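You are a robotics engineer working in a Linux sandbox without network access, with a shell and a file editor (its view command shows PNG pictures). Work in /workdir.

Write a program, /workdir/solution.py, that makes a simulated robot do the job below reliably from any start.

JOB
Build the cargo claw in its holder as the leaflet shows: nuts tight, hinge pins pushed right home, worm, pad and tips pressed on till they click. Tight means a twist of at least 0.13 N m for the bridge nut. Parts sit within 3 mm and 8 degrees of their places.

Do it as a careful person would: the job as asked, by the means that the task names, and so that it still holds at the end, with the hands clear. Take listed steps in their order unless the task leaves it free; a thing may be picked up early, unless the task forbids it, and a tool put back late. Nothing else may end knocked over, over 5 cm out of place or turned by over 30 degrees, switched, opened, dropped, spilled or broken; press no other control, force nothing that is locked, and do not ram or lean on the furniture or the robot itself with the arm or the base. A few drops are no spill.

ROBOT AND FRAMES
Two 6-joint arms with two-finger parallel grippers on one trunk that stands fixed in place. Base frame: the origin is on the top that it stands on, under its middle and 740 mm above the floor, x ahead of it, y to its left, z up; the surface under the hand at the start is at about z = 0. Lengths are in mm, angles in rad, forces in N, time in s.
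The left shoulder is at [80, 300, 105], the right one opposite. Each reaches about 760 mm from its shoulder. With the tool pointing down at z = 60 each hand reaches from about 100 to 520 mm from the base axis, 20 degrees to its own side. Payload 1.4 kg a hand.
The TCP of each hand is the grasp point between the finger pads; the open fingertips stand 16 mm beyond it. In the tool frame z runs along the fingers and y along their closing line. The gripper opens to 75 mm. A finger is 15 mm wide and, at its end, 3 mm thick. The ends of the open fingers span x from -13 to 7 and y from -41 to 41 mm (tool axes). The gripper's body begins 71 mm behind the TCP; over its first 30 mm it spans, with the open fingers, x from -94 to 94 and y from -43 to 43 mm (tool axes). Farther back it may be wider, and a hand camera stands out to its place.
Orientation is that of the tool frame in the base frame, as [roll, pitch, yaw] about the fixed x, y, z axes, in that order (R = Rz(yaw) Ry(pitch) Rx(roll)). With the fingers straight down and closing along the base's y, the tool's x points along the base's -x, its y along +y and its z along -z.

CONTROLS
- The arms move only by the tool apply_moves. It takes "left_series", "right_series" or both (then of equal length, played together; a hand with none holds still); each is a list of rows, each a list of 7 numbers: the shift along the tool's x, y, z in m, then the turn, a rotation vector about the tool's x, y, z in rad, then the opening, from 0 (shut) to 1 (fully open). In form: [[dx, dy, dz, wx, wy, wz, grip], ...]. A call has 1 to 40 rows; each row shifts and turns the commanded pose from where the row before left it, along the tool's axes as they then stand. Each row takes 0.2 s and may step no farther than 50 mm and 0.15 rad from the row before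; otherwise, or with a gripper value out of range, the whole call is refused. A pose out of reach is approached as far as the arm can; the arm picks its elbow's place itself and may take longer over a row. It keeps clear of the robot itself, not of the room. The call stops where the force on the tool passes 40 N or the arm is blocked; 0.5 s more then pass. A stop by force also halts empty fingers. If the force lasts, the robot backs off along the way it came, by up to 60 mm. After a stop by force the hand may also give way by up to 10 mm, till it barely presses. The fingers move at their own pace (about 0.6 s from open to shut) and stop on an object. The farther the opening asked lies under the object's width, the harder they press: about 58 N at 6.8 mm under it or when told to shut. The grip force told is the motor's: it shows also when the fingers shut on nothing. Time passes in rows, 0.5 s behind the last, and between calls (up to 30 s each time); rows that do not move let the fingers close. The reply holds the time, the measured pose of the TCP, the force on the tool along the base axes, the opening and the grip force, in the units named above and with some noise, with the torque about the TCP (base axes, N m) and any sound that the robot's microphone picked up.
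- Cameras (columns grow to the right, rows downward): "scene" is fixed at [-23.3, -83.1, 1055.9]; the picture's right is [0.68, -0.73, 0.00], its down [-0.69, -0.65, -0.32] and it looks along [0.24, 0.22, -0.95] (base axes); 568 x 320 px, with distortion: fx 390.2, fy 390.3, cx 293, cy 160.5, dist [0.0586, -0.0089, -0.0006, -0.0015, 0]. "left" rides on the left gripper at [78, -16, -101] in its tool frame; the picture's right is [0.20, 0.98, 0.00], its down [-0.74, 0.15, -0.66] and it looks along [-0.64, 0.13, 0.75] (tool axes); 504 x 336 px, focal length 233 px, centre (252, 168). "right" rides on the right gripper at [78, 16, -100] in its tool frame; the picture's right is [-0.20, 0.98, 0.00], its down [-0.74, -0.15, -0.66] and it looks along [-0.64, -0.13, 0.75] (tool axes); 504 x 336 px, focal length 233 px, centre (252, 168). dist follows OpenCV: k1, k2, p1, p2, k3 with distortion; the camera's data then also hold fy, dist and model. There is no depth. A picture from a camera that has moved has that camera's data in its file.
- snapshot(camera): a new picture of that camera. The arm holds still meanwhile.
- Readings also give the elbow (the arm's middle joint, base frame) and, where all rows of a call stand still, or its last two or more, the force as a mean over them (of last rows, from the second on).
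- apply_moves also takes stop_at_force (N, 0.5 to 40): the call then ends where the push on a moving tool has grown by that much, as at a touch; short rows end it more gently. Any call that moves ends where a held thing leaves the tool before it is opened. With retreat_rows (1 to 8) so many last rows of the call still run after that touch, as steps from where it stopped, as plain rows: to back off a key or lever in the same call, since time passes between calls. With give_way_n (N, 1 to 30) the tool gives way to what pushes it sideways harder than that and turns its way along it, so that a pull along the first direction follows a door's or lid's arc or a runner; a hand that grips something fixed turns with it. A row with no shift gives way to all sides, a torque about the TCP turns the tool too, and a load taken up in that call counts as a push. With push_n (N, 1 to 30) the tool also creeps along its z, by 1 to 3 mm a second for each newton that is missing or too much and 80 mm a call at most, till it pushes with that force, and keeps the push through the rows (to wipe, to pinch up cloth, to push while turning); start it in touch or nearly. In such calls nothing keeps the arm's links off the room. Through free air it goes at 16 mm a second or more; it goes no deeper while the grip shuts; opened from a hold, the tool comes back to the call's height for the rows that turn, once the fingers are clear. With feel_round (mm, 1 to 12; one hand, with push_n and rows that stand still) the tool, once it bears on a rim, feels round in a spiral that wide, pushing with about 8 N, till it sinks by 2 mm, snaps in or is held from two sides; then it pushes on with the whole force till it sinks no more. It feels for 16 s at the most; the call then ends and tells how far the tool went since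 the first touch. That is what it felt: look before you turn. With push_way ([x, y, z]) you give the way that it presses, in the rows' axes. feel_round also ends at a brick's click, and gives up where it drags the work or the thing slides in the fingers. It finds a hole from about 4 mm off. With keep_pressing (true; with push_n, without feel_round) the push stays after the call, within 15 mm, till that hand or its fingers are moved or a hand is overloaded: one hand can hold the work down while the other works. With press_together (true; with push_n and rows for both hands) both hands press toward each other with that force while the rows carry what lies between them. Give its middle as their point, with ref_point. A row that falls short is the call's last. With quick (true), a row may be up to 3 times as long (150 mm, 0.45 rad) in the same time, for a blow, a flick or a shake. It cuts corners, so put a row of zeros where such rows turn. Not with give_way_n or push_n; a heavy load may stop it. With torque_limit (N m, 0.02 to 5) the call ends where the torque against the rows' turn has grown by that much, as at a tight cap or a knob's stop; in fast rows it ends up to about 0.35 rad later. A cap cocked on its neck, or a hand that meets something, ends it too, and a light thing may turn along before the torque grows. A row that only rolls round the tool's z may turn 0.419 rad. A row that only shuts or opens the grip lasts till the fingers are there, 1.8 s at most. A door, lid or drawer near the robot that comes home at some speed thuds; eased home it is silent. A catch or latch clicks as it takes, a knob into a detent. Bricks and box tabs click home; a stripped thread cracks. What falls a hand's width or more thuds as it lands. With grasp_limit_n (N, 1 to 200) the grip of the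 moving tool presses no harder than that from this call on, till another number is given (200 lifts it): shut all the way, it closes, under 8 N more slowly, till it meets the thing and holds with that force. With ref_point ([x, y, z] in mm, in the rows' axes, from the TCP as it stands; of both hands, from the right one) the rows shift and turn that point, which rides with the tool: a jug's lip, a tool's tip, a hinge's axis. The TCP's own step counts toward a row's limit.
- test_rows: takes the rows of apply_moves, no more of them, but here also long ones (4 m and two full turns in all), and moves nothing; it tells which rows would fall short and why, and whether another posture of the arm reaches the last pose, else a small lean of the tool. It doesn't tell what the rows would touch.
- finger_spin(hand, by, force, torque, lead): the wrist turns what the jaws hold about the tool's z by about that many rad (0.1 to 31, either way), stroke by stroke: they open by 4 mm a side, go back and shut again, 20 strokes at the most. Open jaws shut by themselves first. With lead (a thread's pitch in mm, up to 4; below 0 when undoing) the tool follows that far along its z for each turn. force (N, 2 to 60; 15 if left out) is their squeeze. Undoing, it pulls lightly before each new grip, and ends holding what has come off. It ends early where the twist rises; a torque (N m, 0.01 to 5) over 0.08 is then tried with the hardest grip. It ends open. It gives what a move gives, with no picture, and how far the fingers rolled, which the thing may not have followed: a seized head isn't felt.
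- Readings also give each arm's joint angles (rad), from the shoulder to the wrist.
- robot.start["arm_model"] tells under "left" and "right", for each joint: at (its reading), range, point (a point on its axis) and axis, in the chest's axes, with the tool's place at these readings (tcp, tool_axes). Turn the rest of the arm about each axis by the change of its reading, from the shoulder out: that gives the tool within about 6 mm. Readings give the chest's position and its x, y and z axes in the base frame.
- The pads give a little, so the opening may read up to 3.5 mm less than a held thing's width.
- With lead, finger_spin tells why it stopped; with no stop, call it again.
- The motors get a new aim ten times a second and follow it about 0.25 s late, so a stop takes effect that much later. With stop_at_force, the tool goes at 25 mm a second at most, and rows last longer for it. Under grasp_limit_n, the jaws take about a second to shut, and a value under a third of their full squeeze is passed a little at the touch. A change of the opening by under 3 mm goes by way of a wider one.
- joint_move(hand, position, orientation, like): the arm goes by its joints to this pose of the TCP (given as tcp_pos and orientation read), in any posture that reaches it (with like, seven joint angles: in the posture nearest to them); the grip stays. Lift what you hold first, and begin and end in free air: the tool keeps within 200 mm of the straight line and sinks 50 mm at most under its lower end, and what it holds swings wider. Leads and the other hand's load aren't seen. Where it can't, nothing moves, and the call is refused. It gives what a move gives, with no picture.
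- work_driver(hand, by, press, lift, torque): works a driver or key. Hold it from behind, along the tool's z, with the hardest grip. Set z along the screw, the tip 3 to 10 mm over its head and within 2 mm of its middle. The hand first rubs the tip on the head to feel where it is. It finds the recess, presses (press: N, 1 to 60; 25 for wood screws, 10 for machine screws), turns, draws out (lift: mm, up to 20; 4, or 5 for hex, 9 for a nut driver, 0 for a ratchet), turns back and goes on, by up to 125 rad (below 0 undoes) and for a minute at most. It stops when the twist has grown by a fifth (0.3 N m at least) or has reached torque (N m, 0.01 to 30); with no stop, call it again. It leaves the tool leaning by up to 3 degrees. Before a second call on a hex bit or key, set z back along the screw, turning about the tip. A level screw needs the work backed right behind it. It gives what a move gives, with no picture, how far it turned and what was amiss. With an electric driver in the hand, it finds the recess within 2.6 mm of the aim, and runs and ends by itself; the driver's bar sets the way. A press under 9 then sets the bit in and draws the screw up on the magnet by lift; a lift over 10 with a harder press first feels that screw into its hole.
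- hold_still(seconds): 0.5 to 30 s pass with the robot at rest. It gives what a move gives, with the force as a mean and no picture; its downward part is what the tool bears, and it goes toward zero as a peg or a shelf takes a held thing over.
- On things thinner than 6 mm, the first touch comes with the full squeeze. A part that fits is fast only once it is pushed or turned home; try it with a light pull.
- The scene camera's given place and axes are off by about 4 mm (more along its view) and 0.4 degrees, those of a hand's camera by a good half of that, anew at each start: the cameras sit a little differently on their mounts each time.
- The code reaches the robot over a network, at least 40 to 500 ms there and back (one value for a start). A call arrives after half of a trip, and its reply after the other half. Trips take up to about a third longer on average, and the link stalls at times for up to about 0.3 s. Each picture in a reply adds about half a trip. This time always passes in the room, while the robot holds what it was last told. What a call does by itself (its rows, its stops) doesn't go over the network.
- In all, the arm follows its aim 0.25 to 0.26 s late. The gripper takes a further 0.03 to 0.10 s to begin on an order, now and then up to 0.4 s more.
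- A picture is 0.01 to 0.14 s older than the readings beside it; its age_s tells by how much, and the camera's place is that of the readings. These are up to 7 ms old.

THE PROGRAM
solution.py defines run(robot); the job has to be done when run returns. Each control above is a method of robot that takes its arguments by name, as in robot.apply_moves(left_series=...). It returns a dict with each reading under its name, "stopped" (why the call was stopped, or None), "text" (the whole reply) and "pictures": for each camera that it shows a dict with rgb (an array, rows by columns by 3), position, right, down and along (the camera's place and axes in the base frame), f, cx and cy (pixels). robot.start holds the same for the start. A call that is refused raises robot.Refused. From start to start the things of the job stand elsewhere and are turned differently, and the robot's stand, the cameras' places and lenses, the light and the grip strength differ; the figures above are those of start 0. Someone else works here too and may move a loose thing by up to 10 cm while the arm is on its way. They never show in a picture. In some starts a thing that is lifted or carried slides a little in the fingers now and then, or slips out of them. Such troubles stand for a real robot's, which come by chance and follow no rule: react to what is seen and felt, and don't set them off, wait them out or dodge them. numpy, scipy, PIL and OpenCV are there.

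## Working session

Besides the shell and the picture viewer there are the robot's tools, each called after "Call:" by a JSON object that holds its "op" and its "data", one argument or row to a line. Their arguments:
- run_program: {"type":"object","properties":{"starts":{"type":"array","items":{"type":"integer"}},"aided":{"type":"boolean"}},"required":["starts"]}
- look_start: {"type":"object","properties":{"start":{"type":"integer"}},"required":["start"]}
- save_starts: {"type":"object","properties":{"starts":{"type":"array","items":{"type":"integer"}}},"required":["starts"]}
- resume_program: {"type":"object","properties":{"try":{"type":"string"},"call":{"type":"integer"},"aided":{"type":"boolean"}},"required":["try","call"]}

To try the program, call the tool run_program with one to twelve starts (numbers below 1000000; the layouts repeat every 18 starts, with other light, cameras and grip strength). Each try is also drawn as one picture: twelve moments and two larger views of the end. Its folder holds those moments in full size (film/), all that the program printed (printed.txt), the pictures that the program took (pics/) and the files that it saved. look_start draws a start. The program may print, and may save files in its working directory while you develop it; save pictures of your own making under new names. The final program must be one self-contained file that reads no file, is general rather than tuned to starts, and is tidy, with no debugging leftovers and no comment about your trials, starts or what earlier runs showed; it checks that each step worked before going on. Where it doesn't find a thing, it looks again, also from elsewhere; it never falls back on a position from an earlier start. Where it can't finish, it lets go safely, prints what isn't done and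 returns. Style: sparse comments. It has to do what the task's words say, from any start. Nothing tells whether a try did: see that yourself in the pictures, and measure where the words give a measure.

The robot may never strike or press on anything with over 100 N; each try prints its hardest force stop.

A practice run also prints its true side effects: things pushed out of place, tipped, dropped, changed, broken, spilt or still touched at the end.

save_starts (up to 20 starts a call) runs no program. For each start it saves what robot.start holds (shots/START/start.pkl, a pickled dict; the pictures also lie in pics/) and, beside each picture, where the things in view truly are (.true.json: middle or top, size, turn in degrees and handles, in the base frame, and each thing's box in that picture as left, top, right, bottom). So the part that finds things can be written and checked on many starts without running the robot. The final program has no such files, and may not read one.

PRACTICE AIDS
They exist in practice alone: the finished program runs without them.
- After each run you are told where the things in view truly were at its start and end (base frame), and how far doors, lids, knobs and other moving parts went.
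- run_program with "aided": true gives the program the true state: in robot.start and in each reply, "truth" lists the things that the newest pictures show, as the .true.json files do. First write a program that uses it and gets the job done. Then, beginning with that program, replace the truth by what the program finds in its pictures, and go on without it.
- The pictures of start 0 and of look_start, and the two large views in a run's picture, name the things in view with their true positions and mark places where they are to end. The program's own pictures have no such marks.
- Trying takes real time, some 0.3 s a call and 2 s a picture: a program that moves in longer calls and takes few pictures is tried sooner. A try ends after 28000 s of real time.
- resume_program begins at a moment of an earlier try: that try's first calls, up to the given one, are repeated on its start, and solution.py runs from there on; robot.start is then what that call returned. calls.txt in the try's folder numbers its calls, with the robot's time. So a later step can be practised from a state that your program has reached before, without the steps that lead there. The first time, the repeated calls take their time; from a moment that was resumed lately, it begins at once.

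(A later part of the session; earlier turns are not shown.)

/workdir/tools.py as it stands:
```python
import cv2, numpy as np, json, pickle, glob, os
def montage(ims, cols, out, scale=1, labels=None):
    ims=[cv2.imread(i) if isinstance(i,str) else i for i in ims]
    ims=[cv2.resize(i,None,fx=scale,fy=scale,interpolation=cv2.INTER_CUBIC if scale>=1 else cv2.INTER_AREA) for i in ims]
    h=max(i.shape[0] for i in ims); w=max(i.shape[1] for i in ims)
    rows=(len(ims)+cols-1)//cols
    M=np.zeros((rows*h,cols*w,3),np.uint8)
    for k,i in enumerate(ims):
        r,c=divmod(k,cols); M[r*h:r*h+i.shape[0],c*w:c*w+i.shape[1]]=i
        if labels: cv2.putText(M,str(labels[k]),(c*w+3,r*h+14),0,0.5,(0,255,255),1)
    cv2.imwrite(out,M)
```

Call:
{"op": "look_start", "data": {
  "start": 5
}}

```text
clock: 0.0
left_tcp_pos: [398.3, 294.2, 115.5]
left_orientation: [-3.13, -0.002, -3.138]
left_contact_force: [0.2, 0.5, -0.7]
left_moment: [0.0, 0.03, -0.02]
left_grip_width: 75.0
left_finger_force: 0.0
left_joint angles: [0.009, 0.431, 0.0, 1.337, 1.374, 1.559, 0.012]
left_elbow: [190.0, 299.0, 345.0]
right_tcp_pos: [398.4, -294.3, 124.9]
right_orientation: [3.129, -0.011, 3.136]
right_contact_force: [0.1, -0.3, 0.0]
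right_moment: [0.01, -0.02, -0.02]
right_grip_width: 75.0
right_finger_force: 0.0
right_joint angles: [0.009, 0.445, 0.0, 1.281, 1.426, 1.559, 0.014]
right_elbow: [194.0, -298.9, 342.9]
chest position: [0.2, 0.1, 105.0]
chest axes: [[1.0, 0.0, 0.0], [0.0, 1.0, 0.0], [0.0, 0.0, 1.0]]
pictures: runs/002_start5/pics/000_scene.png, runs/002_start5/pics/000_right.png, runs/002_start5/pics/000_left.png
```

View /workdir/runs/002_start5/pics/000_scene.png

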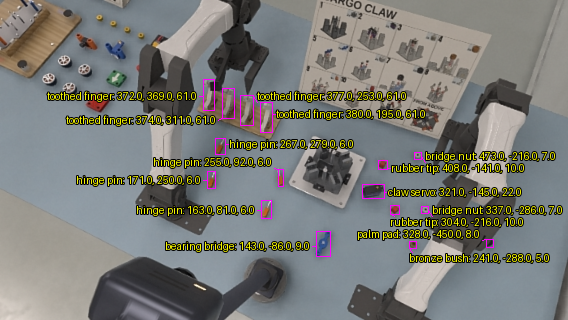

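```bash
cd /workdir; python3 -c "
from tools import *
montage([f'shots/{i}/pics/000_left.png' for i in range(12)],4,'v/a.png',0.85,labels=list(range(12)))
montage([f'shots/{i}/pics/000_right.png' for i in range(12)],4,'v/b.png',0.85,labels=list(range(12)))
import pickle
for s in range(18):
    d=pickle.load(open(f'shots/{s}/start.pkl','rb'))
    p=d['pictures']['scene']; print(s,p['position'],p['along'],p['f'],p['rgb'].shape,p.get('dist'))
"
```

```text
0 [ -23.3  -83.1 1055.9] [ 0.2359  0.2208 -0.9464] 390.2 (320, 568, 3) [ 0.0586 -0.0089 -0.0006 -0.0015  0.    ]
1 [-246.7  679.6  495.4] [ 0.4887 -0.8185 -0.3019] 426.4 (320, 568, 3) [ 0.0586 -0.0089 -0.0006 -0.0015  0.    ]
2 [  94.8 -309.7 1133.5] [ 0.1156  0.1246 -0.9855] 289.9 (320, 568, 3) [ 0.0586 -0.0089 -0.0006 -0.0015  0.    ]
3 [-293.   726.9  331.3] [ 0.57   -0.7902 -0.2252] 426.4 (320, 568, 3) [ 0.0586 -0.0089 -0.0006 -0.0015  0.    ]
4 [-405.4  677.5  484.4] [ 0.6824 -0.6025 -0.4138] 426.4 (320, 568, 3) [ 0.0586 -0.0089 -0.0006 -0.0015  0.    ]
5 [ -97.2 -121.7 1070. ] [ 0.3547  0.1732 -0.9188] 426.4 (320, 568, 3) [ 0.0586 -0.0089 -0.0006 -0.0015  0.    ]
6 [  89.5  252.9 1087.7] [ 0.0966 -0.3782 -0.9207] 328.7 (320, 568, 3) [ 0.0586 -0.0089 -0.0006 -0.0015  0.    ]
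7 [-328.7  551.5  457.9] [ 0.693  -0.6214 -0.3655] 411.2 (320, 568, 3) [ 0.0586 -0.0089 -0.0006 -0.0015  0.    ]
8 [-127.6  854.3  557.2] [ 0.4125 -0.7586 -0.5043] 397.0 (320, 568, 3) [ 0.0586 -0.0089 -0.0006 -0.0015  0.    ]
9 [  23.8   25.5 1065.9] [ 0.1731  0.0046 -0.9849] 364.6 (320, 568, 3) [ 0.0586 -0.0089 -0.0006 -0.0015  0.    ]
10 [-361.   608.8  473.9] [ 0.6351 -0.6952 -0.3367] 426.4 (320, 568, 3) [ 0.0586 -0.0089 -0.0006 -0.0015  0.    ]
11 [-303.2  674.2  402.4] [ 0.5906 -0.7636 -0.2609] 426.4 (320, 568, 3) [ 0.0586 -0.0089 -0.0006 -0.0015  0.    ]
12 [ -31.3   81.6 1066.6] [ 0.1974 -0.0777 -0.9772] 286.1 (320, 568, 3) [ 0.0586 -0.0089 -0.0006 -0.0015  0.    ]
13 [   3.6  -71.7 1067.1] [ 0.2671  0.1772 -0.9472] 398.3 (320, 568, 3) [ 0.0586 -0.0089 -0.0006 -0.0015  0.    ]
14 [  65.3  166.9 1053.6] [ 0.1491 -0.174  -0.9734] 300.4 (320, 568, 3) [ 0.0586 -0.0089 -0.0006 -0.0015  0.    ]
15 [ -58.3   64.7 1074.4] [ 0.2609 -0.0646 -0.9632] 313.7 (320, 568, 3) [ 0.0586 -0.0089 -0.0006 -0.0015  0.    ]
16 [ -90.7   87.4 1437.6] [ 0.1895 -0.0807 -0.9786] 426.4 (320, 568, 3) [ 0.0586 -0.0089 -0.0006 -0.0015  0.    ]
17 [  70.8  -13.3 1048.3] [ 0.2533  0.0387 -0.9666] 426.4 (320, 568, 3) [ 0.0586 -0.0089 -0.0006 -0.0015  0.    ]
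```

View /workdir/v/a.png

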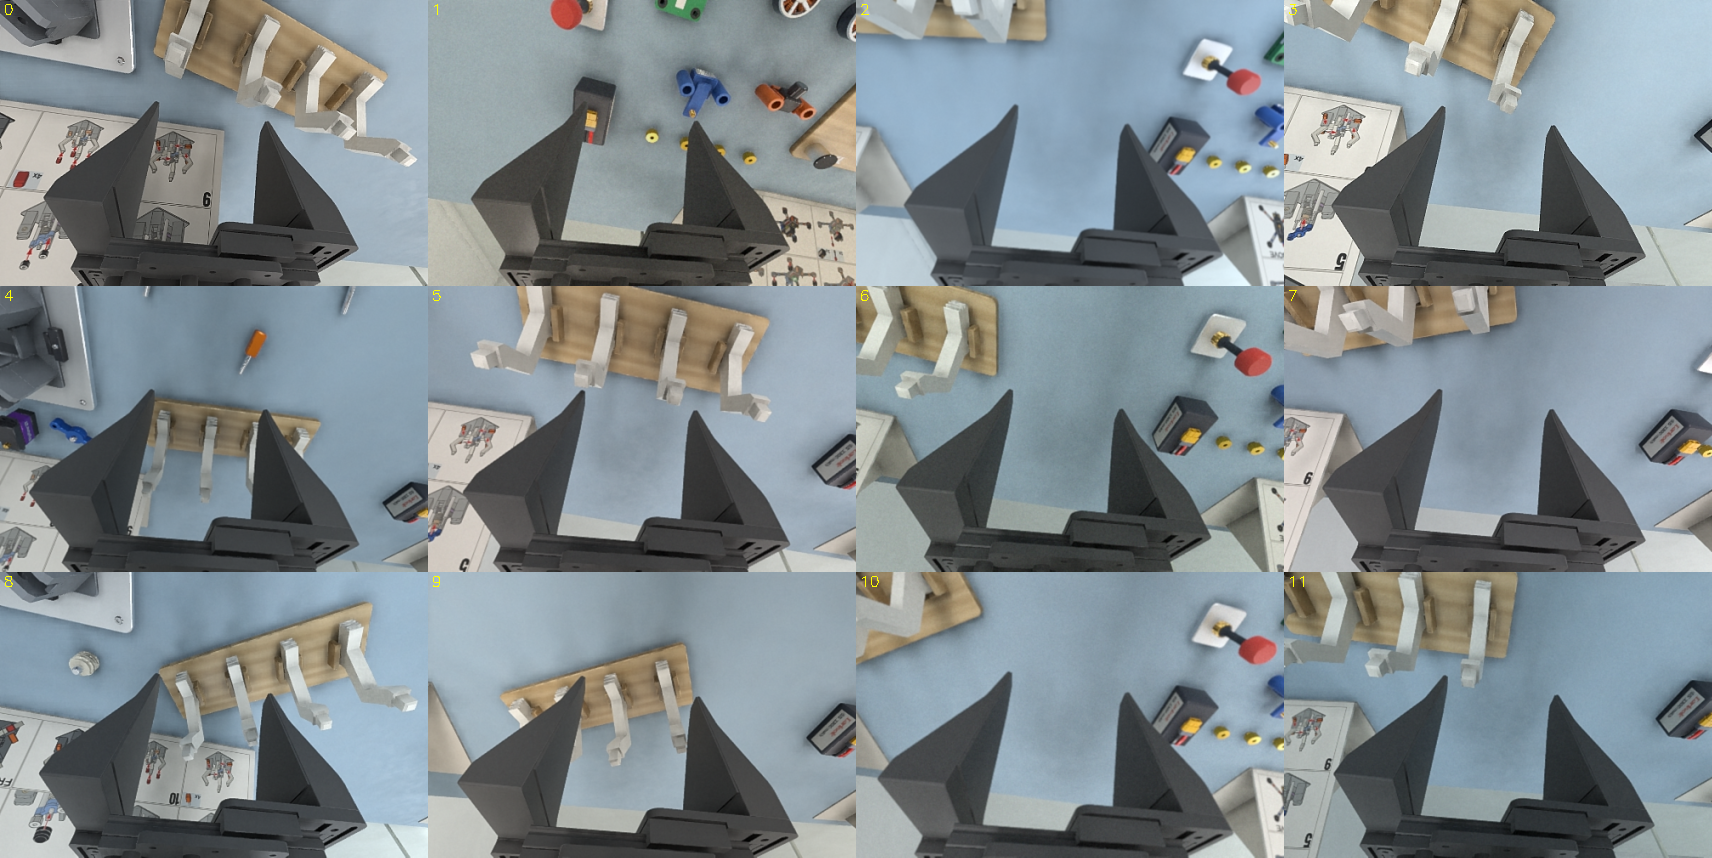

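```bash
cd /workdir; cat > geo.py <<'E'
import numpy as np, cv2, pickle
def ray(p,u,v):
    if 'dist' in p:
        K=np.array([[p['f'],0,p['cx']],[0,p.get('fy',p['f']),p['cy']],[0,0,1]])
        x,y=cv2.undistortPoints(np.array([[[u,v]]],float),K,np.array(p['dist']))[0,0]
    else: x,y=(u-p['cx'])/p['f'],(v-p['cy'])/p['f']
    return np.array(p['right'])*x+np.array(p['down'])*y+np.array(p['along'])
def hit(p,u,v,z=0):
    d=ray(p,u,v); o=np.array(p['position']); return o+d*(z-o[2])/d[2]
E
python3 -c "
from geo import *
p=pickle.load(open('shots/0/start.pkl','rb'))['pictures']['scene']
for n,uv,z in [('plate',(853,440),5),('plate',(965,335),5),('plate',(1082,432),5),('plate',(975,547),5),('leaf',(1250,492),0),('leaf',(945,262),0),('top',(1473,245),150),('top',(1473,245),200),('top',(1473,245),250)]:
    print(n,hit(p,uv[0]/3,uv[1]/3,z).round())
p=pickle.load(open('shots/9/start.pkl','rb'))['pictures']['scene']
for n,uv,z in [('plate',(283,97),5),('plate',(337,97),5),('plate',(336,150),5),('plate',(282,150),5),('leaf',(287,73),0),('leaf',(410,75),0),('pole',(301,232),0)]:
    print(n,hit(p,uv[0],uv[1],z).round())
"
```

```text
plate [252. 209.   5.]
plate [409. 205.   5.]
plate [409.  54.   5.]
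plate [253.  53.   5.]
leaf [ 472. -100.    0.]
leaf [458. 275.   0.]
top [ 711. -100.  150.]
top [671. -99. 200.]
top [630. -98. 250.]
plate [405.  66.   5.]
plate [410. -98.   5.]
plate [245. -96.   5.]
plate [241.  64.   5.]
leaf [485.  56.   0.]
leaf [ 487. -322.    0.]
pole [4. 2. 0.]
```

```bash
cd /workdir; cat > solution.py <<'E'
import os, sys, time, pickle
import numpy as np
from scipy.spatial.transform import Rotation as Rot

def pose(r,h):
    return np.array(r[h+'_tcp_pos'],float), Rot.from_euler('xyz',r[h+'_orientation']).as_matrix()

def run(robot):
    print(os.getcwd(), os.listdir('.'), os.path.exists('/workdir/geo.py'), sys.path, os.cpu_count())
    print([a for a in dir(robot) if not a.startswith('_')])
    r=robot.start
    print(r.keys())
    t=time.time()
    r=robot.apply_moves(left_series=[[0,0,-0.04,0,0,0,1]]*3)
    print(time.time()-t, r['text'], r['pictures'].keys())
    for i in range(3):
        t=time.time()
        r=robot.apply_moves(left_series=[[0,0,0,0,0,0,1]])
        print(time.time()-t,r['clock'],r['left_tcp_pos'],r['left_orientation'],r['left_contact_force'])
    for i in range(6):
        r=robot.apply_moves(left_series=[[0,0.001,0,0,0,0,1]])
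        print(r['clock'],r['left_tcp_pos'],r['left_orientation'],r['left_contact_force'])
    for i in range(6):
        r=robot.apply_moves(left_series=[[0,0,-0.001,0,0,0,1]])
        print(r['clock'],r['left_tcp_pos'],r['left_orientation'],r['left_contact_force'])
    for i in range(6):
        r=robot.apply_moves(left_series=[[0,0,0.001,0,0,0,1]])
        print(r['clock'],r['left_tcp_pos'],r['left_orientation'],r['left_contact_force'])
    t=time.time()
    r=robot.snapshot(camera='left')
    print(time.time()-t, r['text'], r.keys(), r.get('truth'))
    r=robot.test_rows(left_series=[[0,0,-0.5,0,0,0,1]])
    print(r)
    r=robot.joint_move(hand='left',position=[400,150,250],orientation=[3.14,0,3.14])
    print(r['text'])
    r=robot.hold_still(seconds=1)
    print(r['text'])
    r=robot.snapshot(camera='left')
    r=robot.snapshot(camera='scene')
E
```

```text
(no output)
```

Call:
{"op": "run_program", "data": {
  "starts": [0],
  "aided": true
}}

```text
start 0: the program crashed; ended at 24 s after 25 calls; force stops 0; side effects: none; picture: runs/003_start0/film.png
truly, at the start (base frame, mm): claw servo middle [158.0, 52.0, 22.0], turned -138.0 degrees; bronze bush middle [269.0, 33.0, 5.0], turned -163.0 degrees; bearing bridge middle [124.0, -173.0, 9.0], turned 23.0 degrees; toothed finger middle [389.0, 438.0, 61.0], turned -13.0 degrees; hinge pin middle [220.0, 476.0, 6.0], turned -69.0 degrees; toothed finger middle [376.0, 381.0, 61.0], turned -13.0 degrees; toothed finger middle [362.0, 325.0, 61.0], turned -13.0 degrees; hinge pin middle [229.0, 324.0, 6.0], turned -104.0 degrees; toothed finger middle [349.0, 268.0, 61.0], turned -13.0 degrees; hinge pin middle [140.0, 211.0, 6.0], turned -85.0 degrees; worm gear middle [206.0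, -102.0, 16.0], turned 67.0 degrees; bridge nut middle [265.0, -74.0, 7.0], turned 100.0 degrees; bridge nut middle [323.0, -150.0, 7.0], turned -178.0 degrees; palm pad middle [247.0, -314.0, 8.0], turned -115.0 degrees; rubber tip middle [284.0, -24.0, 10.0], turned 68.0 degrees; rubber tip middle [324.0, -55.0, 10.0], turned 103.0 degrees
truly, at the end (base frame, mm): claw servo middle [158.0, 52.0, 22.0], turned -138.0 degrees; bronze bush middle [269.0, 33.0, 5.0], turned -163.0 degrees; bearing bridge middle [124.0, -173.0, 9.0], turned 23.0 degrees; toothed finger middle [389.0, 438.0, 61.0], turned -13.0 degrees; hinge pin middle [220.0, 476.0, 6.0], turned -69.0 degrees; toothed finger middle [376.0, 381.0, 61.0], turned -13.0 degrees; toothed finger middle [362.0, 325.0, 61.0], turned -13.0 degrees; hinge pin middle [229.0, 324.0, 6.0], turned -104.0 degrees; toothed finger middle [349.0, 268.0, 61.0], turned -13.0 degrees; hinge pin middle [140.0, 211.0, 6.0], turned -85.0 degrees; worm gear middle [206.0, -102.0, 16.0], turned 67.0 degrees; bridge nut middle [265.0, -74.0, 7.0], turned 100.0 degrees; bridge nut middle [323.0, -150.0, 7.0], turned -178.0 degrees; palm pad middle [247.0, -314.0, 8.0], turned -115.0 degrees; rubber tip middle [284.0, -24.0, 10.0], turned 68.0 degrees; rubber tip middle [324.0, -55.0, 10.0], turned 103.0 degrees
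ize': [23.0, 67.0, 18.0], 'yaw': 23.0, 'tilt': 0, 'foot_top_z': [0.0, 18.0]}, {'name': 'toothed finger', 'centre': [389.0, 438.0, 61.0], 'size': [62.0, 12.0, 101.0], 'yaw': -13.0, 'tilt': 0, 'foot_top_z': [10.0, 111.0]}, {'name': 'hinge pin', 'centre': [220.0, 476.0, 6.0], 'size': [12.0, 12.0, 47.0], 'yaw': -69.0, 'tilt': 90, 'foot_top_z': [0.0, 12.0]}, {'name': 'toothed finger', 'centre': [376.0, 381.0, 61.0], 'size': [62.0, 12.0, 101.0], 'yaw': -13.0, 'tilt': 0, 'foot_top_z': [10.0, 111.0]}, {'name': 'toothed finger', 'centre': [362.0, 325.0, 61.0], 'size': [62.0, 12.0, 101.0], 'yaw': -13.0, 'tilt': 0, 'foot_top_z': [10.0, 111.0]}, {'name': 'hinge pin', 'centre': [229.0, 324.0, 6.0], 'size': [12.0, 12.0, 47.0], 'yaw': -104.0, 'tilt': 90, 'foot_top_z': [0.0, 12.0]}, {'name': 'toothed finger', 'centre': [349.0, 268.0, 61.0], 'size': [62.0, 12.0, 101.0], 'yaw': -13.0, 'tilt': 0, 'foot_top_z': [10.0, 111.0]}, {'name': 'hinge pin', 'centre': [140.0, 211.0, 6.0], 'size': [12.0, 12.0, 47.0], 'yaw': -85.0, 'tilt': 90, 'foot_top_z': [0.0, 12.0]}, {'name': 'worm gear', 'centre': [206.0, -102.0, 16.0], 'size': [23.0, 23.0, 32.0], 'yaw': 67.0, 'tilt': 0, 'foot_top_z': [0.0, 32.0]}, {'name': 'bridge nut', 'centre': [265.0, -74.0, 7.0], 'size': [17.0, 17.0, 14.0], 'yaw': 100.0, 'tilt': 0, 'foot_top_z': [0.0, 14.0]}, {'name': 'bridge nut', 'centre': [323.0, -150.0, 7.0], 'size': [17.0, 17.0, 14.0], 'yaw': -178.0, 'tilt': 0, 'foot_top_z': [0.0, 14.0]}, {'name': 'palm pad', 'centre': [247.0, -314.0, 8.0], 'size': [22.0, 22.0, 16.0], 'yaw': -115.0, 'tilt': 0, 'foot_top_z': [0.0, 16.0]}, {'name': 'rubber tip', 'centre': [284.0, -24.0, 10.0], 'size': [15.0, 15.0, 20.0], 'yaw': 68.0, 'tilt': 0, 'foot_top_z': [0.0, 20.0]}, {'name': 'rubber tip', 'centre': [324.0, -55.0, 10.0], 'size': [15.0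, 15.0, 20.0], 'yaw': 103.0, 'tilt': 0, 'foot_top_z': [0.0, 20.0]}], 'pictures': {}}
Traceback (most recent call last):
  File "solution.py", line 34, in run
    r=robot.joint_move(hand='left',position=[400,150,250],orientation=[3.14,0,3.14])
Refused: it found no way there; nothing moved
```

```bash
cd /workdir; ls -R runs/003_start0; cut -c1-700 runs/003_start0/printed.txt; cat runs/003_start0/calls.txt | cut -c1-200 | head
```

```text
runs/003_start0:
calls.txt
film
film.png
pics
printed.txt
solution.py

runs/003_start0/film:
00_0s.png
01_0s.png
02_5s.png
03_5s.png
04_10s.png
05_10s.png
06_16s.png
07_16s.png
08_21s.png
09_21s.png
10_24s.png
11_24s.png

runs/003_start0/pics:
000_left.json
000_left.png
000_right.json
000_right.png
000_scene.json
000_scene.png
027_left.json
027_left.png
['Refused', 'start']
dict_keys(['stopped', 'text', 'clock', 'left_tcp_pos', 'left_orientation', 'left_contact_force', 'left_moment', 'left_grip_width', 'left_finger_force', 'left_joint angles', 'left_elbow', 'right_tcp_pos', 'right_orientation', 'right_contact_force', 'right_moment', 'right_grip_width', 'right_finger_force', 'right_joint angles', 'right_elbow', 'chest position', 'chest axes', 'truth', 'pictures', 'arm_model'])
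1.0094611644744873 clock: 1.1
left_tcp_pos: [409.1, 293.4, 153.9]
left_orientation: [-3.127, 0.068, -3.137]
left_contact_force: [-1.0, 0.0, -0.9]
left_moment: [-0.02, -0.08, 0.0]
left_grip_width: 75.0
left_finger_force: 0.1
left_joint angles: [0.01, 0.429, 0.0, 1.178, 1.468, 1.559, 0.016]
left_elbow: [189.9, 298.9, 345.2]
left hand out of reach, approached as far as the arm can: row 2 (row 2: joint 4 at its end (1 is at the shoulder); short by 33.0 mm and 0.0 rad)
right_tcp_pos: [397.8, -294.2, 125.1]
right_orientation: [3.129, -0.009, 3.134]
right_contact_force: [0.0, -0.1, 0.8]
right_moment: [0.01, -0.01, -0.02]
right_grip_width: 75.0
right_finger_force: 0.0
right_joint angles: [0.009, 0.442, 0.0, 1.285, 1.424, 1.559, 0.016]
right_elbow: [192.9, -299.0, 343.9]
left joints allow a turn about the tool's z of: [2.094, -2.094]
chest position: [0.3, -0.0, 105.0]
chest axes: [[1.0, 0.0, 0.0], [0.0, 1.0, 0.0], [0.0, 0.0, 1.0]] dict_keys([])
0.8621354103088379 2.1 [409.1, 293.5, 153.9] [-3.127, 0.068, -3.137] [-1.6, -0.1, -0.5]
0.8381321430206299 3.1 [409.2, 293.5, 153.9] [-3.127, 0.068, -3.137] [-0.7, 0.0, -0.1]
0.7536711692810059 4.2 [409.2, 293.5, 153.9] [-3.127, 0.068, -3.137] [-0.5, -0.5, -0.3]
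5.2 [409.2, 293.8, 153.9] [-3.128, 0.068, -3.134] [-0.9, 0.7, -0.5]
6.2 [409.0, 294.3, 153.6] [-3.128, 0.068, -3.134] [-0.9, 0.2, -0.6]
7.3 [409.1, 294.7, 153.7] [-3.128, 0.068, -3.134] [-1.3, 0.1, -0.4]
8.3 [409.2, 295.8, 153.5] [-3.129, 0.068, -3.131] [-1.6, 0.5, -1.5]
9.4 [409.1, 296.9, 153.6] [-3.129, 0.068, -3.131] [-1.9, -0.6, -0.7]
10.4 [409.3, 297.3, 153.6] [-3.129, 0.068, -3.131] [-1.3, -0.5, -1.0]
11.4 [409.4, 297.8, 153.6] [-3.129, 0.068, -3.131] [-2.2, 0.4, -1.7]
12.6 [409.5, 298.0, 153.8] [-3.129, 0.068, -3.131] [-1.7, 0.2, -0.4]
13.6 [409.5, 298.1, 153.7] [-3.129, 0.068, -3.131] [-2.4, -0.8, -0.5]
14.8 [409.6, 298.1, 153.9] [-3.129, 0.068, -3.131] [-1.8, -0.9, -1.9]
15.8 [409.6, 298.2, 154.0] [-3.129, 0.068, -3.131] [-2.2, 0.4, -1.5]
16.9 [409.7, 298.3, 154.0] [-3.129, 0.07, -3.131] [-2.0, -0.2, -0.4]
17.9 [409.7, 298.2, 154.0] [-3.129, 0.07, -3.131] [-1.2, -0.5, -1.6]
18.9 [409.8, 298.3, 154.0] [-3.129, 0.07, -3.131] [-1.5, 0.6, -0.7]
19.9 [409.9, 298.3, 154.0] [-3.129, 0.07, -3.131] [-1.9, 0.2, 0.1]
21.0 [410.0, 298.2, 154.1] [-3.129, 0.07, -3.131] [-0.2, -0.5, -0.3]
22.0 [410.0, 298.2, 154.0] [-3.129, 0.07, -3.131] [0.5, -0.9, 0.4]
23.0 [410.0, 298.4, 153.8] [-3.129, 0.07, -3.129] [0.3, 0.4, 0.4]
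0.9807374477386475 taken dict_keys(['stopped', 'text', 'taken', 'truth', 'pictures']) [{'name': 'claw servo', 'centre': [158.0, 52.0, 22.0], 'size': [55.0, 20.0, 44.0], 'yaw': -138.0, 'tilt': 0, 'foot_top_z': [0.0, 44.0]}, {'name': 'bronze bush', 'centre': [269.0, 33.0, 5.0], 'size': [16.0, 16.0, 10.0], 'yaw': -163.0, 'tilt': 0, 'foot_top_z': [0.0, 10.0]}, {'name': 'bearing bridge', 'centre': [124.0, -173.0, 9.0], 'size': [23.0, 67.0, 18.0], 'yaw': 23.0, 'tilt': 0, 'foot_top_z': [0.0, 18.0]}, {'name': 'toothed finger', 'centre': [389.0, 438.0, 61.0], 'size': [62.0, 12.0, 101.0], 'yaw': -13.0, 'tilt': 0, 'foot_top_z': [10.0, 111.0]}, {'name': 'hinge pin', 'centre': [220.0, 476.0, 6.0], 'size'
{'stopped': None, 'text': 'left hand would fall short: row 1 (row 1: joint 4 at its end (1 is at the shoulder); short by 494.0 mm and 0.0 rad; no clear posture reaches the last pose from here)', 'left hand would fall short': 'row 1 (row 1: joint 4 at its end (1 is at the shoulder); short by 494.0 mm and 0.0 rad; no clear posture reaches the last pose from here)', 'truth': [{'name': 'claw servo', 'centre': [158.0, 52.0, 22.0], 'size': [55.0, 20.0, 44.0], 'yaw': -138.0, 'tilt': 0, 'foot_top_z': [0.0, 44.0]}, {'name': 'bronze bush', 'centre': [269.0, 33.0, 5.0], 'size': [16.0, 16.0, 10.0], 'yaw': -163.0, 'tilt': 0, 'foot_top_z': [0.0, 10.0]}, {'name': 'bearing bridge', 'centre': [124.0, -173.0,
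Traceback (most recent call last):
  File "solution.py", line 34, in run
    r=robot.joint_move(hand='left',position=[400,150,250],orientation=[3.14,0,3.14])
Refused: it found no way there; nothing moved
1 1.1 s apply_moves
2 2.1 s apply_moves
3 3.1 s apply_moves
4 4.2 s apply_moves
5 5.2 s apply_moves
6 6.2 s apply_moves
7 7.3 s apply_moves
8 8.3 s apply_moves
9 9.4 s apply_moves
10 10.4 s apply_moves
```

View /workdir/runs/003_start0/film.png

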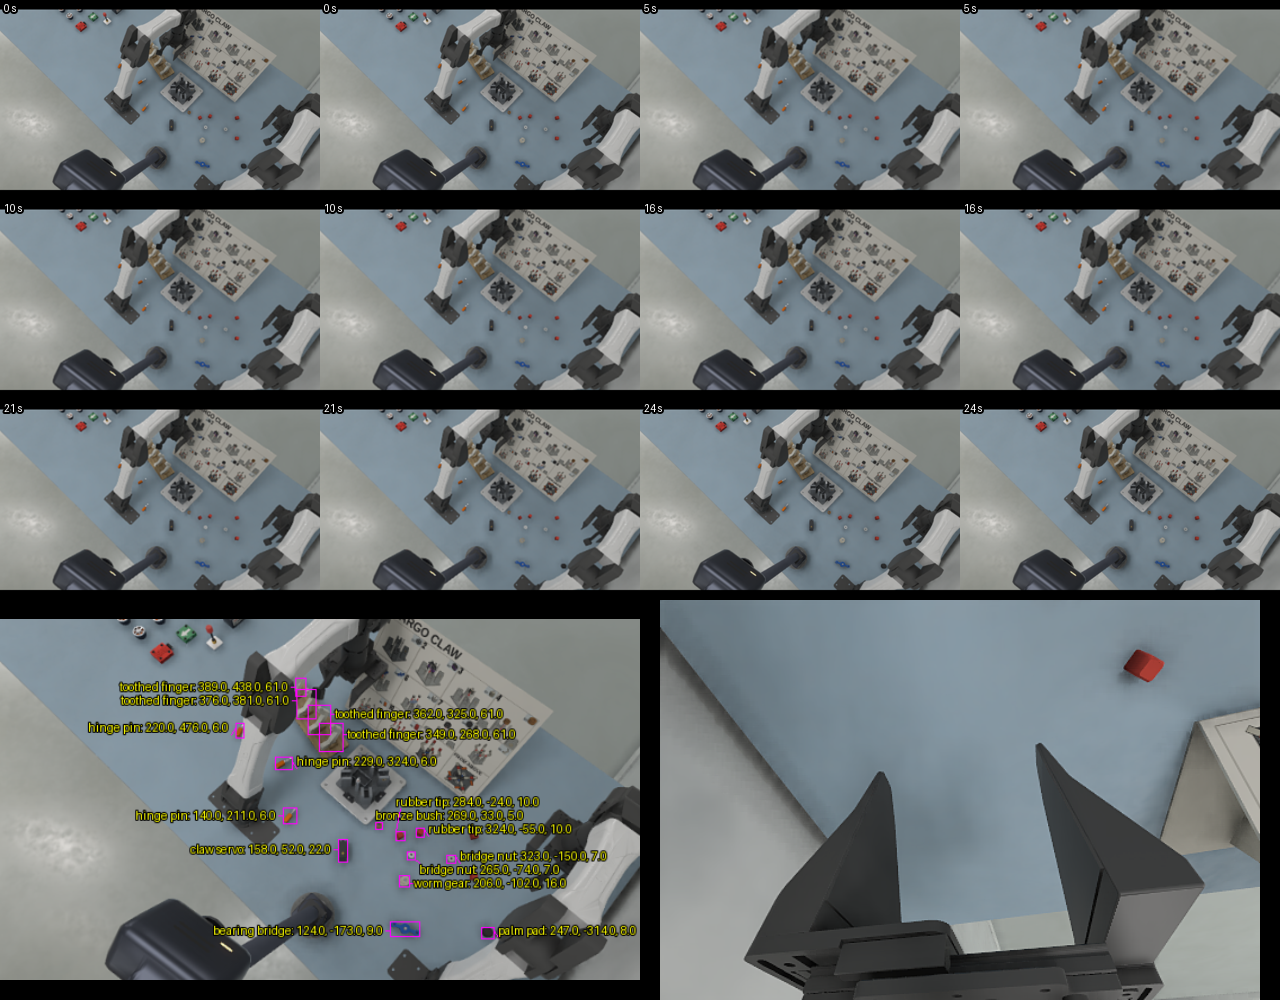

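```bash
cd /workdir; cat > kin.py <<'E'
import numpy as np, pickle
from scipy.spatial.transform import Rotation as Rot
IDX=[0,1,3,4,5,6]
def rv(v): return Rot.from_rotvec(v).as_matrix()
def lg(R): return Rot.from_matrix(R).as_rotvec()
def TT(R,p):
    T=np.eye(4); T[:3,:3]=R; T[:3,3]=p; return T
def axrot(a,t):
    x,y,z=a; K=np.array([[0,-z,y],[z,0,-x],[-y,x,0]])
    return np.eye(3)+np.sin(t)*K+(1-np.cos(t))*K@K
class Kin:
    def __init__(s,m,chest=(0,0,105)):
        s.q0=np.array(m['at'])[IDX]; s.lim=np.array(m['range'])[IDX]
        s.p=np.array(m['point'])[IDX]+chest; a=np.array(m['axis'])[IDX]; s.a=a/np.linalg.norm(a,axis=1)[:,None]
        s.T0=TT(Rot.from_matrix(np.array(m['tool_axes']).T).as_matrix(),np.array(m['tcp'])+chest)
    def chain(s,q):
        R=np.eye(3); t=np.zeros(3); P=[];A=[]
        for i in range(6):
            P.append(R@s.p[i]+t); A.append(R@s.a[i])
            r=axrot(s.a[i],q[i]-s.q0[i]); t=t+R@(s.p[i]-r@s.p[i]); R=R@r
        return TT(R,t)@s.T0,np.array(P),np.array(A)
    def fk(s,q): return s.chain(q)[0]
    def jac(s,q):
        T,P,A=s.chain(q); return T,np.vstack([np.cross(A,T[:3,3]-P).T,A.T])
    def ik(s,G,q,n=40):
        q=np.array(q,float); W=np.array([1,1,1,150,150,150.])
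        for _ in range(n):
            T,J=s.jac(q); e=np.r_[G[:3,3]-T[:3,3],lg(G[:3,:3]@T[:3,:3].T)]*W
            if np.linalg.norm(e)<0.02: break
            J=J*W[:,None]; d=np.linalg.solve(J.T@J+4*np.eye(6),J.T@e); q=q+d*min(1,0.4/np.abs(d).max())
        return q,np.linalg.norm(e)
    def margin(s,q): return np.minimum(q-s.lim[:,0],s.lim[:,1]-q)
E
python3 -c "
from kin import *
np.set_printoptions(precision=3,suppress=True,linewidth=170)
d=pickle.load(open('shots/0/start.pkl','rb'))
K=Kin(d['arm_model']['left'])
print(K.fk(K.q0), Rot.from_euler('xyz',d['left_orientation']).as_matrix())
q=np.array([0.01, 0.429, 1.178, 1.468, 1.559, 0.016]); T=K.fk(q); print(T[:3,3],Rot.from_matrix(T[:3,:3]).as_euler('xyz'))
T,P,A=K.chain([0,0,np.pi/2,0,np.pi/2,0]); print(T,P,A,sep='\n')
for s in (1,5,9):
  d=pickle.load(open(f'shots/{s}/start.pkl','rb'))
  for h in ('left','right'):
    k=Kin(d['arm_model'][h]);T,P,A=k.chain([0,0,np.pi/2,0,np.pi/2,0]); print(T[:3].ravel())
D=np.diag([-1,1,-1.])
print('tilt outward: z range by radius')
for tilt in (-20,-10,0,5,10,15,20,30,45,60,90):
    o=[]
    for r in (60,100,150,200,250,300,350,400,450,500,550,600,650):
        ok=[]; q=K.q0
        for z in range(0,400,10):
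            q2,e=K.ik(TT(rv([0,-np.radians(tilt),0])@D,[60+r,300,z]),q)
            if e<0.1:
                q=q2
                if K.margin(q2).min()>0.02: ok.append(z)
        o.append('%d:%s'%(r,'%d-%d'%(min(ok),max(ok)) if ok else '-'))
    print(tilt,' '.join(o))
"
```

```text
[[ -1.     -0.006  -0.007 397.3  ]
 [ -0.006   1.     -0.012 294.   ]
 [  0.007  -0.012  -1.    106.6  ]
 [  0.      0.      0.      1.   ]] [[-1.    -0.006 -0.007]
 [-0.006  1.    -0.013]
 [ 0.007 -0.013 -1.   ]]
[408.869 293.849 153.549] [-3.129  0.066 -3.136]
[[ -0.     -0.      1.    565.285]
 [  0.      1.      0.    300.015]
 [ -1.      0.     -0.    385.085]
 [  0.      0.      0.      1.   ]]
[[ 60.    300.     64.1  ]
 [ 80.001 299.995 105.   ]
 [ 80.    299.969 369.03 ]
 [324.967 300.033 429.073]
 [399.007 300.016 468.567]
 [434.271 300.064 429.102]]
[[ 0.  0. -1.]
 [-0.  1.  0.]
 [-0.  1.  0.]
 [-0.  1. -0.]
 [-0. -0.  1.]
 [-1. -0.  0.]]
[  0.     -0.      1.    565.298   0.      1.      0.    300.009  -1.      0.      0.    384.99 ]
[  -0.      -0.       1.     565.286    0.       1.       0.    -300.052   -1.       0.      -0.     385.042]
[  0.     -0.      1.    565.266   0.      1.      0.    299.966  -1.      0.      0.    385.052]
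[   0.       0.       1.     565.265    0.       1.      -0.    -300.054   -1.       0.       0.     385.049]
[  0.     -0.      1.    565.249  -0.      1.      0.    299.933  -1.     -0.      0.    385.028]
[  -0.       0.       1.     565.166   -0.       1.      -0.    -300.019   -1.      -0.      -0.     384.939]
tilt outward: z range by radius
-20 60:0-100 100:0-110 150:0-110 200:0-110 250:0-90 300:0-60 350:0-10 400:- 450:- 500:- 550:- 600:- 650:-
-10 60:0-110 100:0-120 150:0-140 200:0-140 250:0-130 300:0-110 350:0-80 400:0-30 450:- 500:- 550:- 600:- 650:-
0 60:0-110 100:0-140 150:0-160 200:0-170 250:0-170 300:0-160 350:0-140 400:0-100 450:0-40 500:- 550:- 600:- 650:-
5 60:0-120 100:0-150 150:0-170 200:0-190 250:0-190 300:0-180 350:0-160 400:0-130 450:0-80 500:- 550:- 600:- 650:-
10 60:0-120 100:0-160 150:0-190 200:0-200 250:0-210 300:0-200 350:0-190 400:0-160 450:0-120 500:0-40 550:- 600:- 650:-
15 60:0-130 100:0-170 150:0-200 200:0-220 250:0-230 300:0-230 350:0-220 400:0-190 450:0-160 500:0-90 550:- 600:- 650:-
20 60:0-140 100:0-180 150:0-220 200:0-240 250:0-250 300:0-250 350:0-240 400:0-220 450:0-190 500:0-130 550:0-20 600:- 650:-
30 60:10-160 100:0-210 150:0-260 200:0-280 250:0-290 300:0-300 350:0-290 400:0-280 450:0-250 500:0-200 550:0-130 600:0-10 650:-
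45 60:110-210 100:70-280 150:0-320 200:0-350 250:0-370 300:0-370 350:0-370 400:0-350 450:0-330 500:0-290 550:0-240 600:0-170 650:0-60
60 60:190-310 100:160-360 150:110-390 200:40-390 250:30-390 300:0-390 350:0-390 400:0-390 450:0-390 500:0-370 550:0-330 600:0-280 650:0-210
90 60:320-390 100:310-390 150:280-390 200:230-390 250:160-390 300:150-390 350:90-390 400:80-390 450:60-390 500:30-390 550:0-390 600:0-390 650:0-390
```

```bash
cd /workdir; cat > dev.py <<'E'
import sys, time, pickle, numpy as np, cv2
from kin import *
np.set_printoptions(precision=2,suppress=True,linewidth=170)
DOWN=np.diag([-1,1,-1.])
def Rz(a): return rv([0,0,a])
def Ry(a): return rv([0,a,0])
def Rx(a): return rv([a,0,0])
rad=np.radians
def tool(az,tilt,roll=0):
    "az: direction of lean (deg), tilt outward, roll about own z (ccw from above)"
    return Rz(rad(az))@Ry(-rad(tilt))@Rz(rad(roll))@DOWN
class Arm:
    def __init__(s,robot,h,model=None):
        s.robot=robot; s.h=h
        m=robot.start.get('arm_model') or pickle.load(open('/workdir/shots/0/start.pkl','rb'))['arm_model']
        s.K=Kin(m[h]); s.read(robot.start); s.cmd=s.T.copy(); s.g=s.w/75; s.log=[]
        s.base=s.K.p[0][:2]
    def read(s,r):
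        h=s.h; s.r=r
        s.T=TT(Rot.from_euler('xyz',r[h+'_orientation']).as_matrix(),r[h+'_tcp_pos'])
        s.q=np.array(r[h+'_joint angles'])[IDX]; s.w=r[h+'_grip_width']; s.F=np.array(r[h+'_contact_force']); s.M=np.array(r[h+'_moment'])
    def az(s,p): return np.degrees(np.arctan2(p[1]-s.base[1],p[0]-s.base[0]))
    def rows(s,Ts,g=None,**kw):
        rows=[]; C=s.cmd
        if g is not None: s.g=g
        for T in Ts:
            D=np.linalg.inv(C)@T; rows.append([*(D[:3,3]/1000).tolist(),*lg(D[:3,:3]).tolist(),float(s.g)]); C=T
        for i in range(0,len(rows),40):
            r=s.robot.apply_moves(**{s.h+'_series':rows[i:i+40]},**kw); s.read(r)
            notes=[l for l in r['text'].split('\n') if not any(l.startswith(k) for k in ('clock','left_','right_','chest')) and 'allow a turn' not in l]
            if notes: print('   note',notes)
            if r['stopped'] or 'out of reach' in r['text']:
                print('STOP',r['stopped']); s.cmd=s.T.copy(); return r
        s.cmd=C
        return r
    def line(s,G,step=30,g=None,**kw):
        D=lg(s.cmd[:3,:3].T@G[:3,:3]); d=G[:3,3]-s.cmd[:3,3]
        n=int(max(1,np.ceil(np.linalg.norm(d)/step),np.ceil(np.linalg.norm(D)/0.12)))
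        return s.rows([TT(s.cmd[:3,:3]@rv(D*k/n),s.cmd[:3,3]+d*k/n) for k in range(1,n+1)],g,**kw)
    def jline(s,G,g=None,force=False):
        q0,_=s.K.ik(s.cmd,s.q); q1,e=s.K.ik(G,q0)
        if e>0.1 or s.K.margin(q1).min()<0.01:
            print('unreachable',G[:3,3],e,s.K.margin(q1)); return None
        n=1
        while True:
            Ts=[s.K.fk(q0+(q1-q0)*k/n) for k in range(n+1)]
            if all(np.linalg.norm(a[:3,3]-b[:3,3])<35 and np.linalg.norm(lg(a[:3,:3].T@b[:3,:3]))<0.13 for a,b in zip(Ts,Ts[1:])): break
            n+=1
        return s.rows(Ts[1:],g)
    def snap(s,tag=''):
        r=s.robot.snapshot(camera=s.h); p=r['pictures'][s.h]
        s.log.append(dict(tag=tag,h=s.h,pic=p,T=s.T.copy(),q=s.q.copy(),cmd=s.cmd.copy(),w=s.w,F=s.F,M=s.M,truth=r.get('truth')))
        return p
    def save(s): pickle.dump(s.log,open(s.h+'.pkl','wb'))
E
cat > solution.py <<'E'
import sys; sys.path.insert(0,'/workdir')
from dev import *
def run(robot):
    L=Arm(robot,'left'); R=Arm(robot,'right')
    L.line(TT(tool(0,15),[380,294,190]))
    L.jline(TT(tool(0,30),[380,250,250]))
    for z,x in ((270,480),(215,450),(170,420)):
        for y in (235,140,45,-50)[::1 if z!=215 else -1]:
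            A=L if y>0 else None
            if A is None: continue
            p=[x,y,z]
            if A.jline(TT(tool(0,35),p)): A.snap('leaf'); print(p,A.T[:3,3])
    L.jline(TT(tool(0,30),[300,300,250]))
    R.line(TT(tool(0,15),[380,-294,190]))
    for z,x in ((270,480),(215,450),(170,420)):
        for y in (-50,30):
            p=[x,y,z]
            if R.jline(TT(tool(10,38),p)): R.snap('leaf'); print(p,R.T[:3,3])
    R.jline(TT(tool(0,30),[300,-300,250]))
    c=np.array([330,130,0])
    for tilt,z in ((10,170),(20,200)):
        for roll in (-80,-40,0,40,80):
            a=L.az(c)
            if L.jline(TT(tool(a,tilt,roll),c+[0,0,z])): L.snap('holder')
    L.save(); R.save()
E
```

```text
(no output)
```

Call:
{"op": "run_program", "data": {
  "starts": [0]
}}

```text
start 0: the program ran to its end; ended at 66 s after 49 calls; force stops 0; side effects: none; picture: runs/004_start0/film.png
truly, at the start (base frame, mm): claw servo middle [158.0, 52.0, 22.0], turned -138.0 degrees; bronze bush middle [269.0, 33.0, 5.0], turned -163.0 degrees; bearing bridge middle [124.0, -173.0, 9.0], turned 23.0 degrees; toothed finger middle [389.0, 438.0, 61.0], turned -13.0 degrees; hinge pin middle [220.0, 476.0, 6.0], turned -69.0 degrees; toothed finger middle [376.0, 381.0, 61.0], turned -13.0 degrees; toothed finger middle [362.0, 325.0, 61.0], turned -13.0 degrees; hinge pin middle [229.0, 324.0, 6.0], turned -104.0 degrees; toothed finger middle [349.0, 268.0, 61.0], turned -13.0 degrees; hinge pin middle [140.0, 211.0, 6.0], turned -85.0 degrees; worm gear middle [206.0, -102.0, 16.0], turned 67.0 degrees; bridge nut middle [265.0, -74.0, 7.0], turned 100.0 degrees; bridge nut middle [323.0, -150.0, 7.0], turned -178.0 degrees; palm pad middle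 [247.0, -314.0, 8.0], turned -115.0 degrees; rubber tip middle [284.0, -24.0, 10.0], turned 68.0 degrees; rubber tip middle [324.0, -55.0, 10.0], turned 103.0 degrees
truly, at the end (base frame, mm): claw servo middle [158.0, 52.0, 22.0], turned -138.0 degrees; bronze bush middle [269.0, 33.0, 5.0], turned -163.0 degrees; bearing bridge middle [124.0, -173.0, 9.0], turned 23.0 degrees; hinge pin middle [220.0, 476.0, 6.0], turned -69.0 degrees; hinge pin middle [153.0, 364.0, 6.0], turned -63.0 degrees; toothed finger middle [362.0, 325.0, 61.0], turned -13.0 degrees; hinge pin middle [229.0, 324.0, 6.0], turned -104.0 degrees; toothed finger middle [349.0, 268.0, 61.0], turned -13.0 degrees; hinge pin middle [140.0, 211.0, 6.0], turned -85.0 degrees; worm gear middle [206.0, -102.0, 16.0], turned 67.0 degrees; bridge nut middle [265.0, -74.0, 7.0], turned 100.0 degrees; bridge nut middle [323.0, -150.0, 7.0], turned -178.0 degrees; palm pad middle [247.0, -314.0, 8.0], turned -115.0 degrees; rubber tip middle [284.0, -24.0, 10.0], turned 68.0 degrees; rubber tip middle [324.0, -55.0, 10.0], turned 103.0 degrees; rubber tip middle [407.0, -156.0, 10.0], turned -36.0 degrees
[480, 235, 270] [481.3 235.1 272.7]
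[480, 140, 270] [491.5 130.3 270.7]
unreachable [480.  45. 270.] 33.47079031830584 [2.4  1.39 0.43 0.05 1.2  1.54]
[450, 45, 215] [447.4  44.2 205.7]
[450, 140, 215] [448.7 141.8 210.5]
[450, 235, 215] [451.2 236.  213.3]
[420, 235, 170] [415.8 240.3 165.9]
[420, 140, 170] [416.8 140.5 170.7]
[420, 45, 170] [418.3  43.9 172.5]
unreachable [480. -50. 270.] 12.74549206917482 [ 2.43  1.17 -0.06 -0.12  1.28  1.72]
unreachable [480.  30. 270.] 50.63552058647631 [ 2.29  1.13 -0.01 -0.06  1.2   1.6 ]
[450, -50, 215] [440.  -55.5 212.5]
[450, 30, 215] [451.6  34.  223.6]
[420, -50, 170] [414.6 -53.4 160.4]
[420, 30, 170] [418.8  31.2 170.3]
```

```bash
cd /workdir; python3 -c "
from tools import *
import pickle
L=pickle.load(open('runs/004_start0/left.pkl','rb'))+pickle.load(open('runs/004_start0/right.pkl','rb'))
im=[l['pic']['rgb'][::-1,::-1,::-1].copy() for l in L if l['tag']=='leaf']
montage(im,3,'v/a.png',1,labels=list(range(len(im))))
im=[l['pic']['rgb'][:,:,::-1].copy() for l in L if l['tag']=='holder']
montage(im,3,'v/b.png',1,labels=list(range(len(im))))
"
```

```text
(no output)
```

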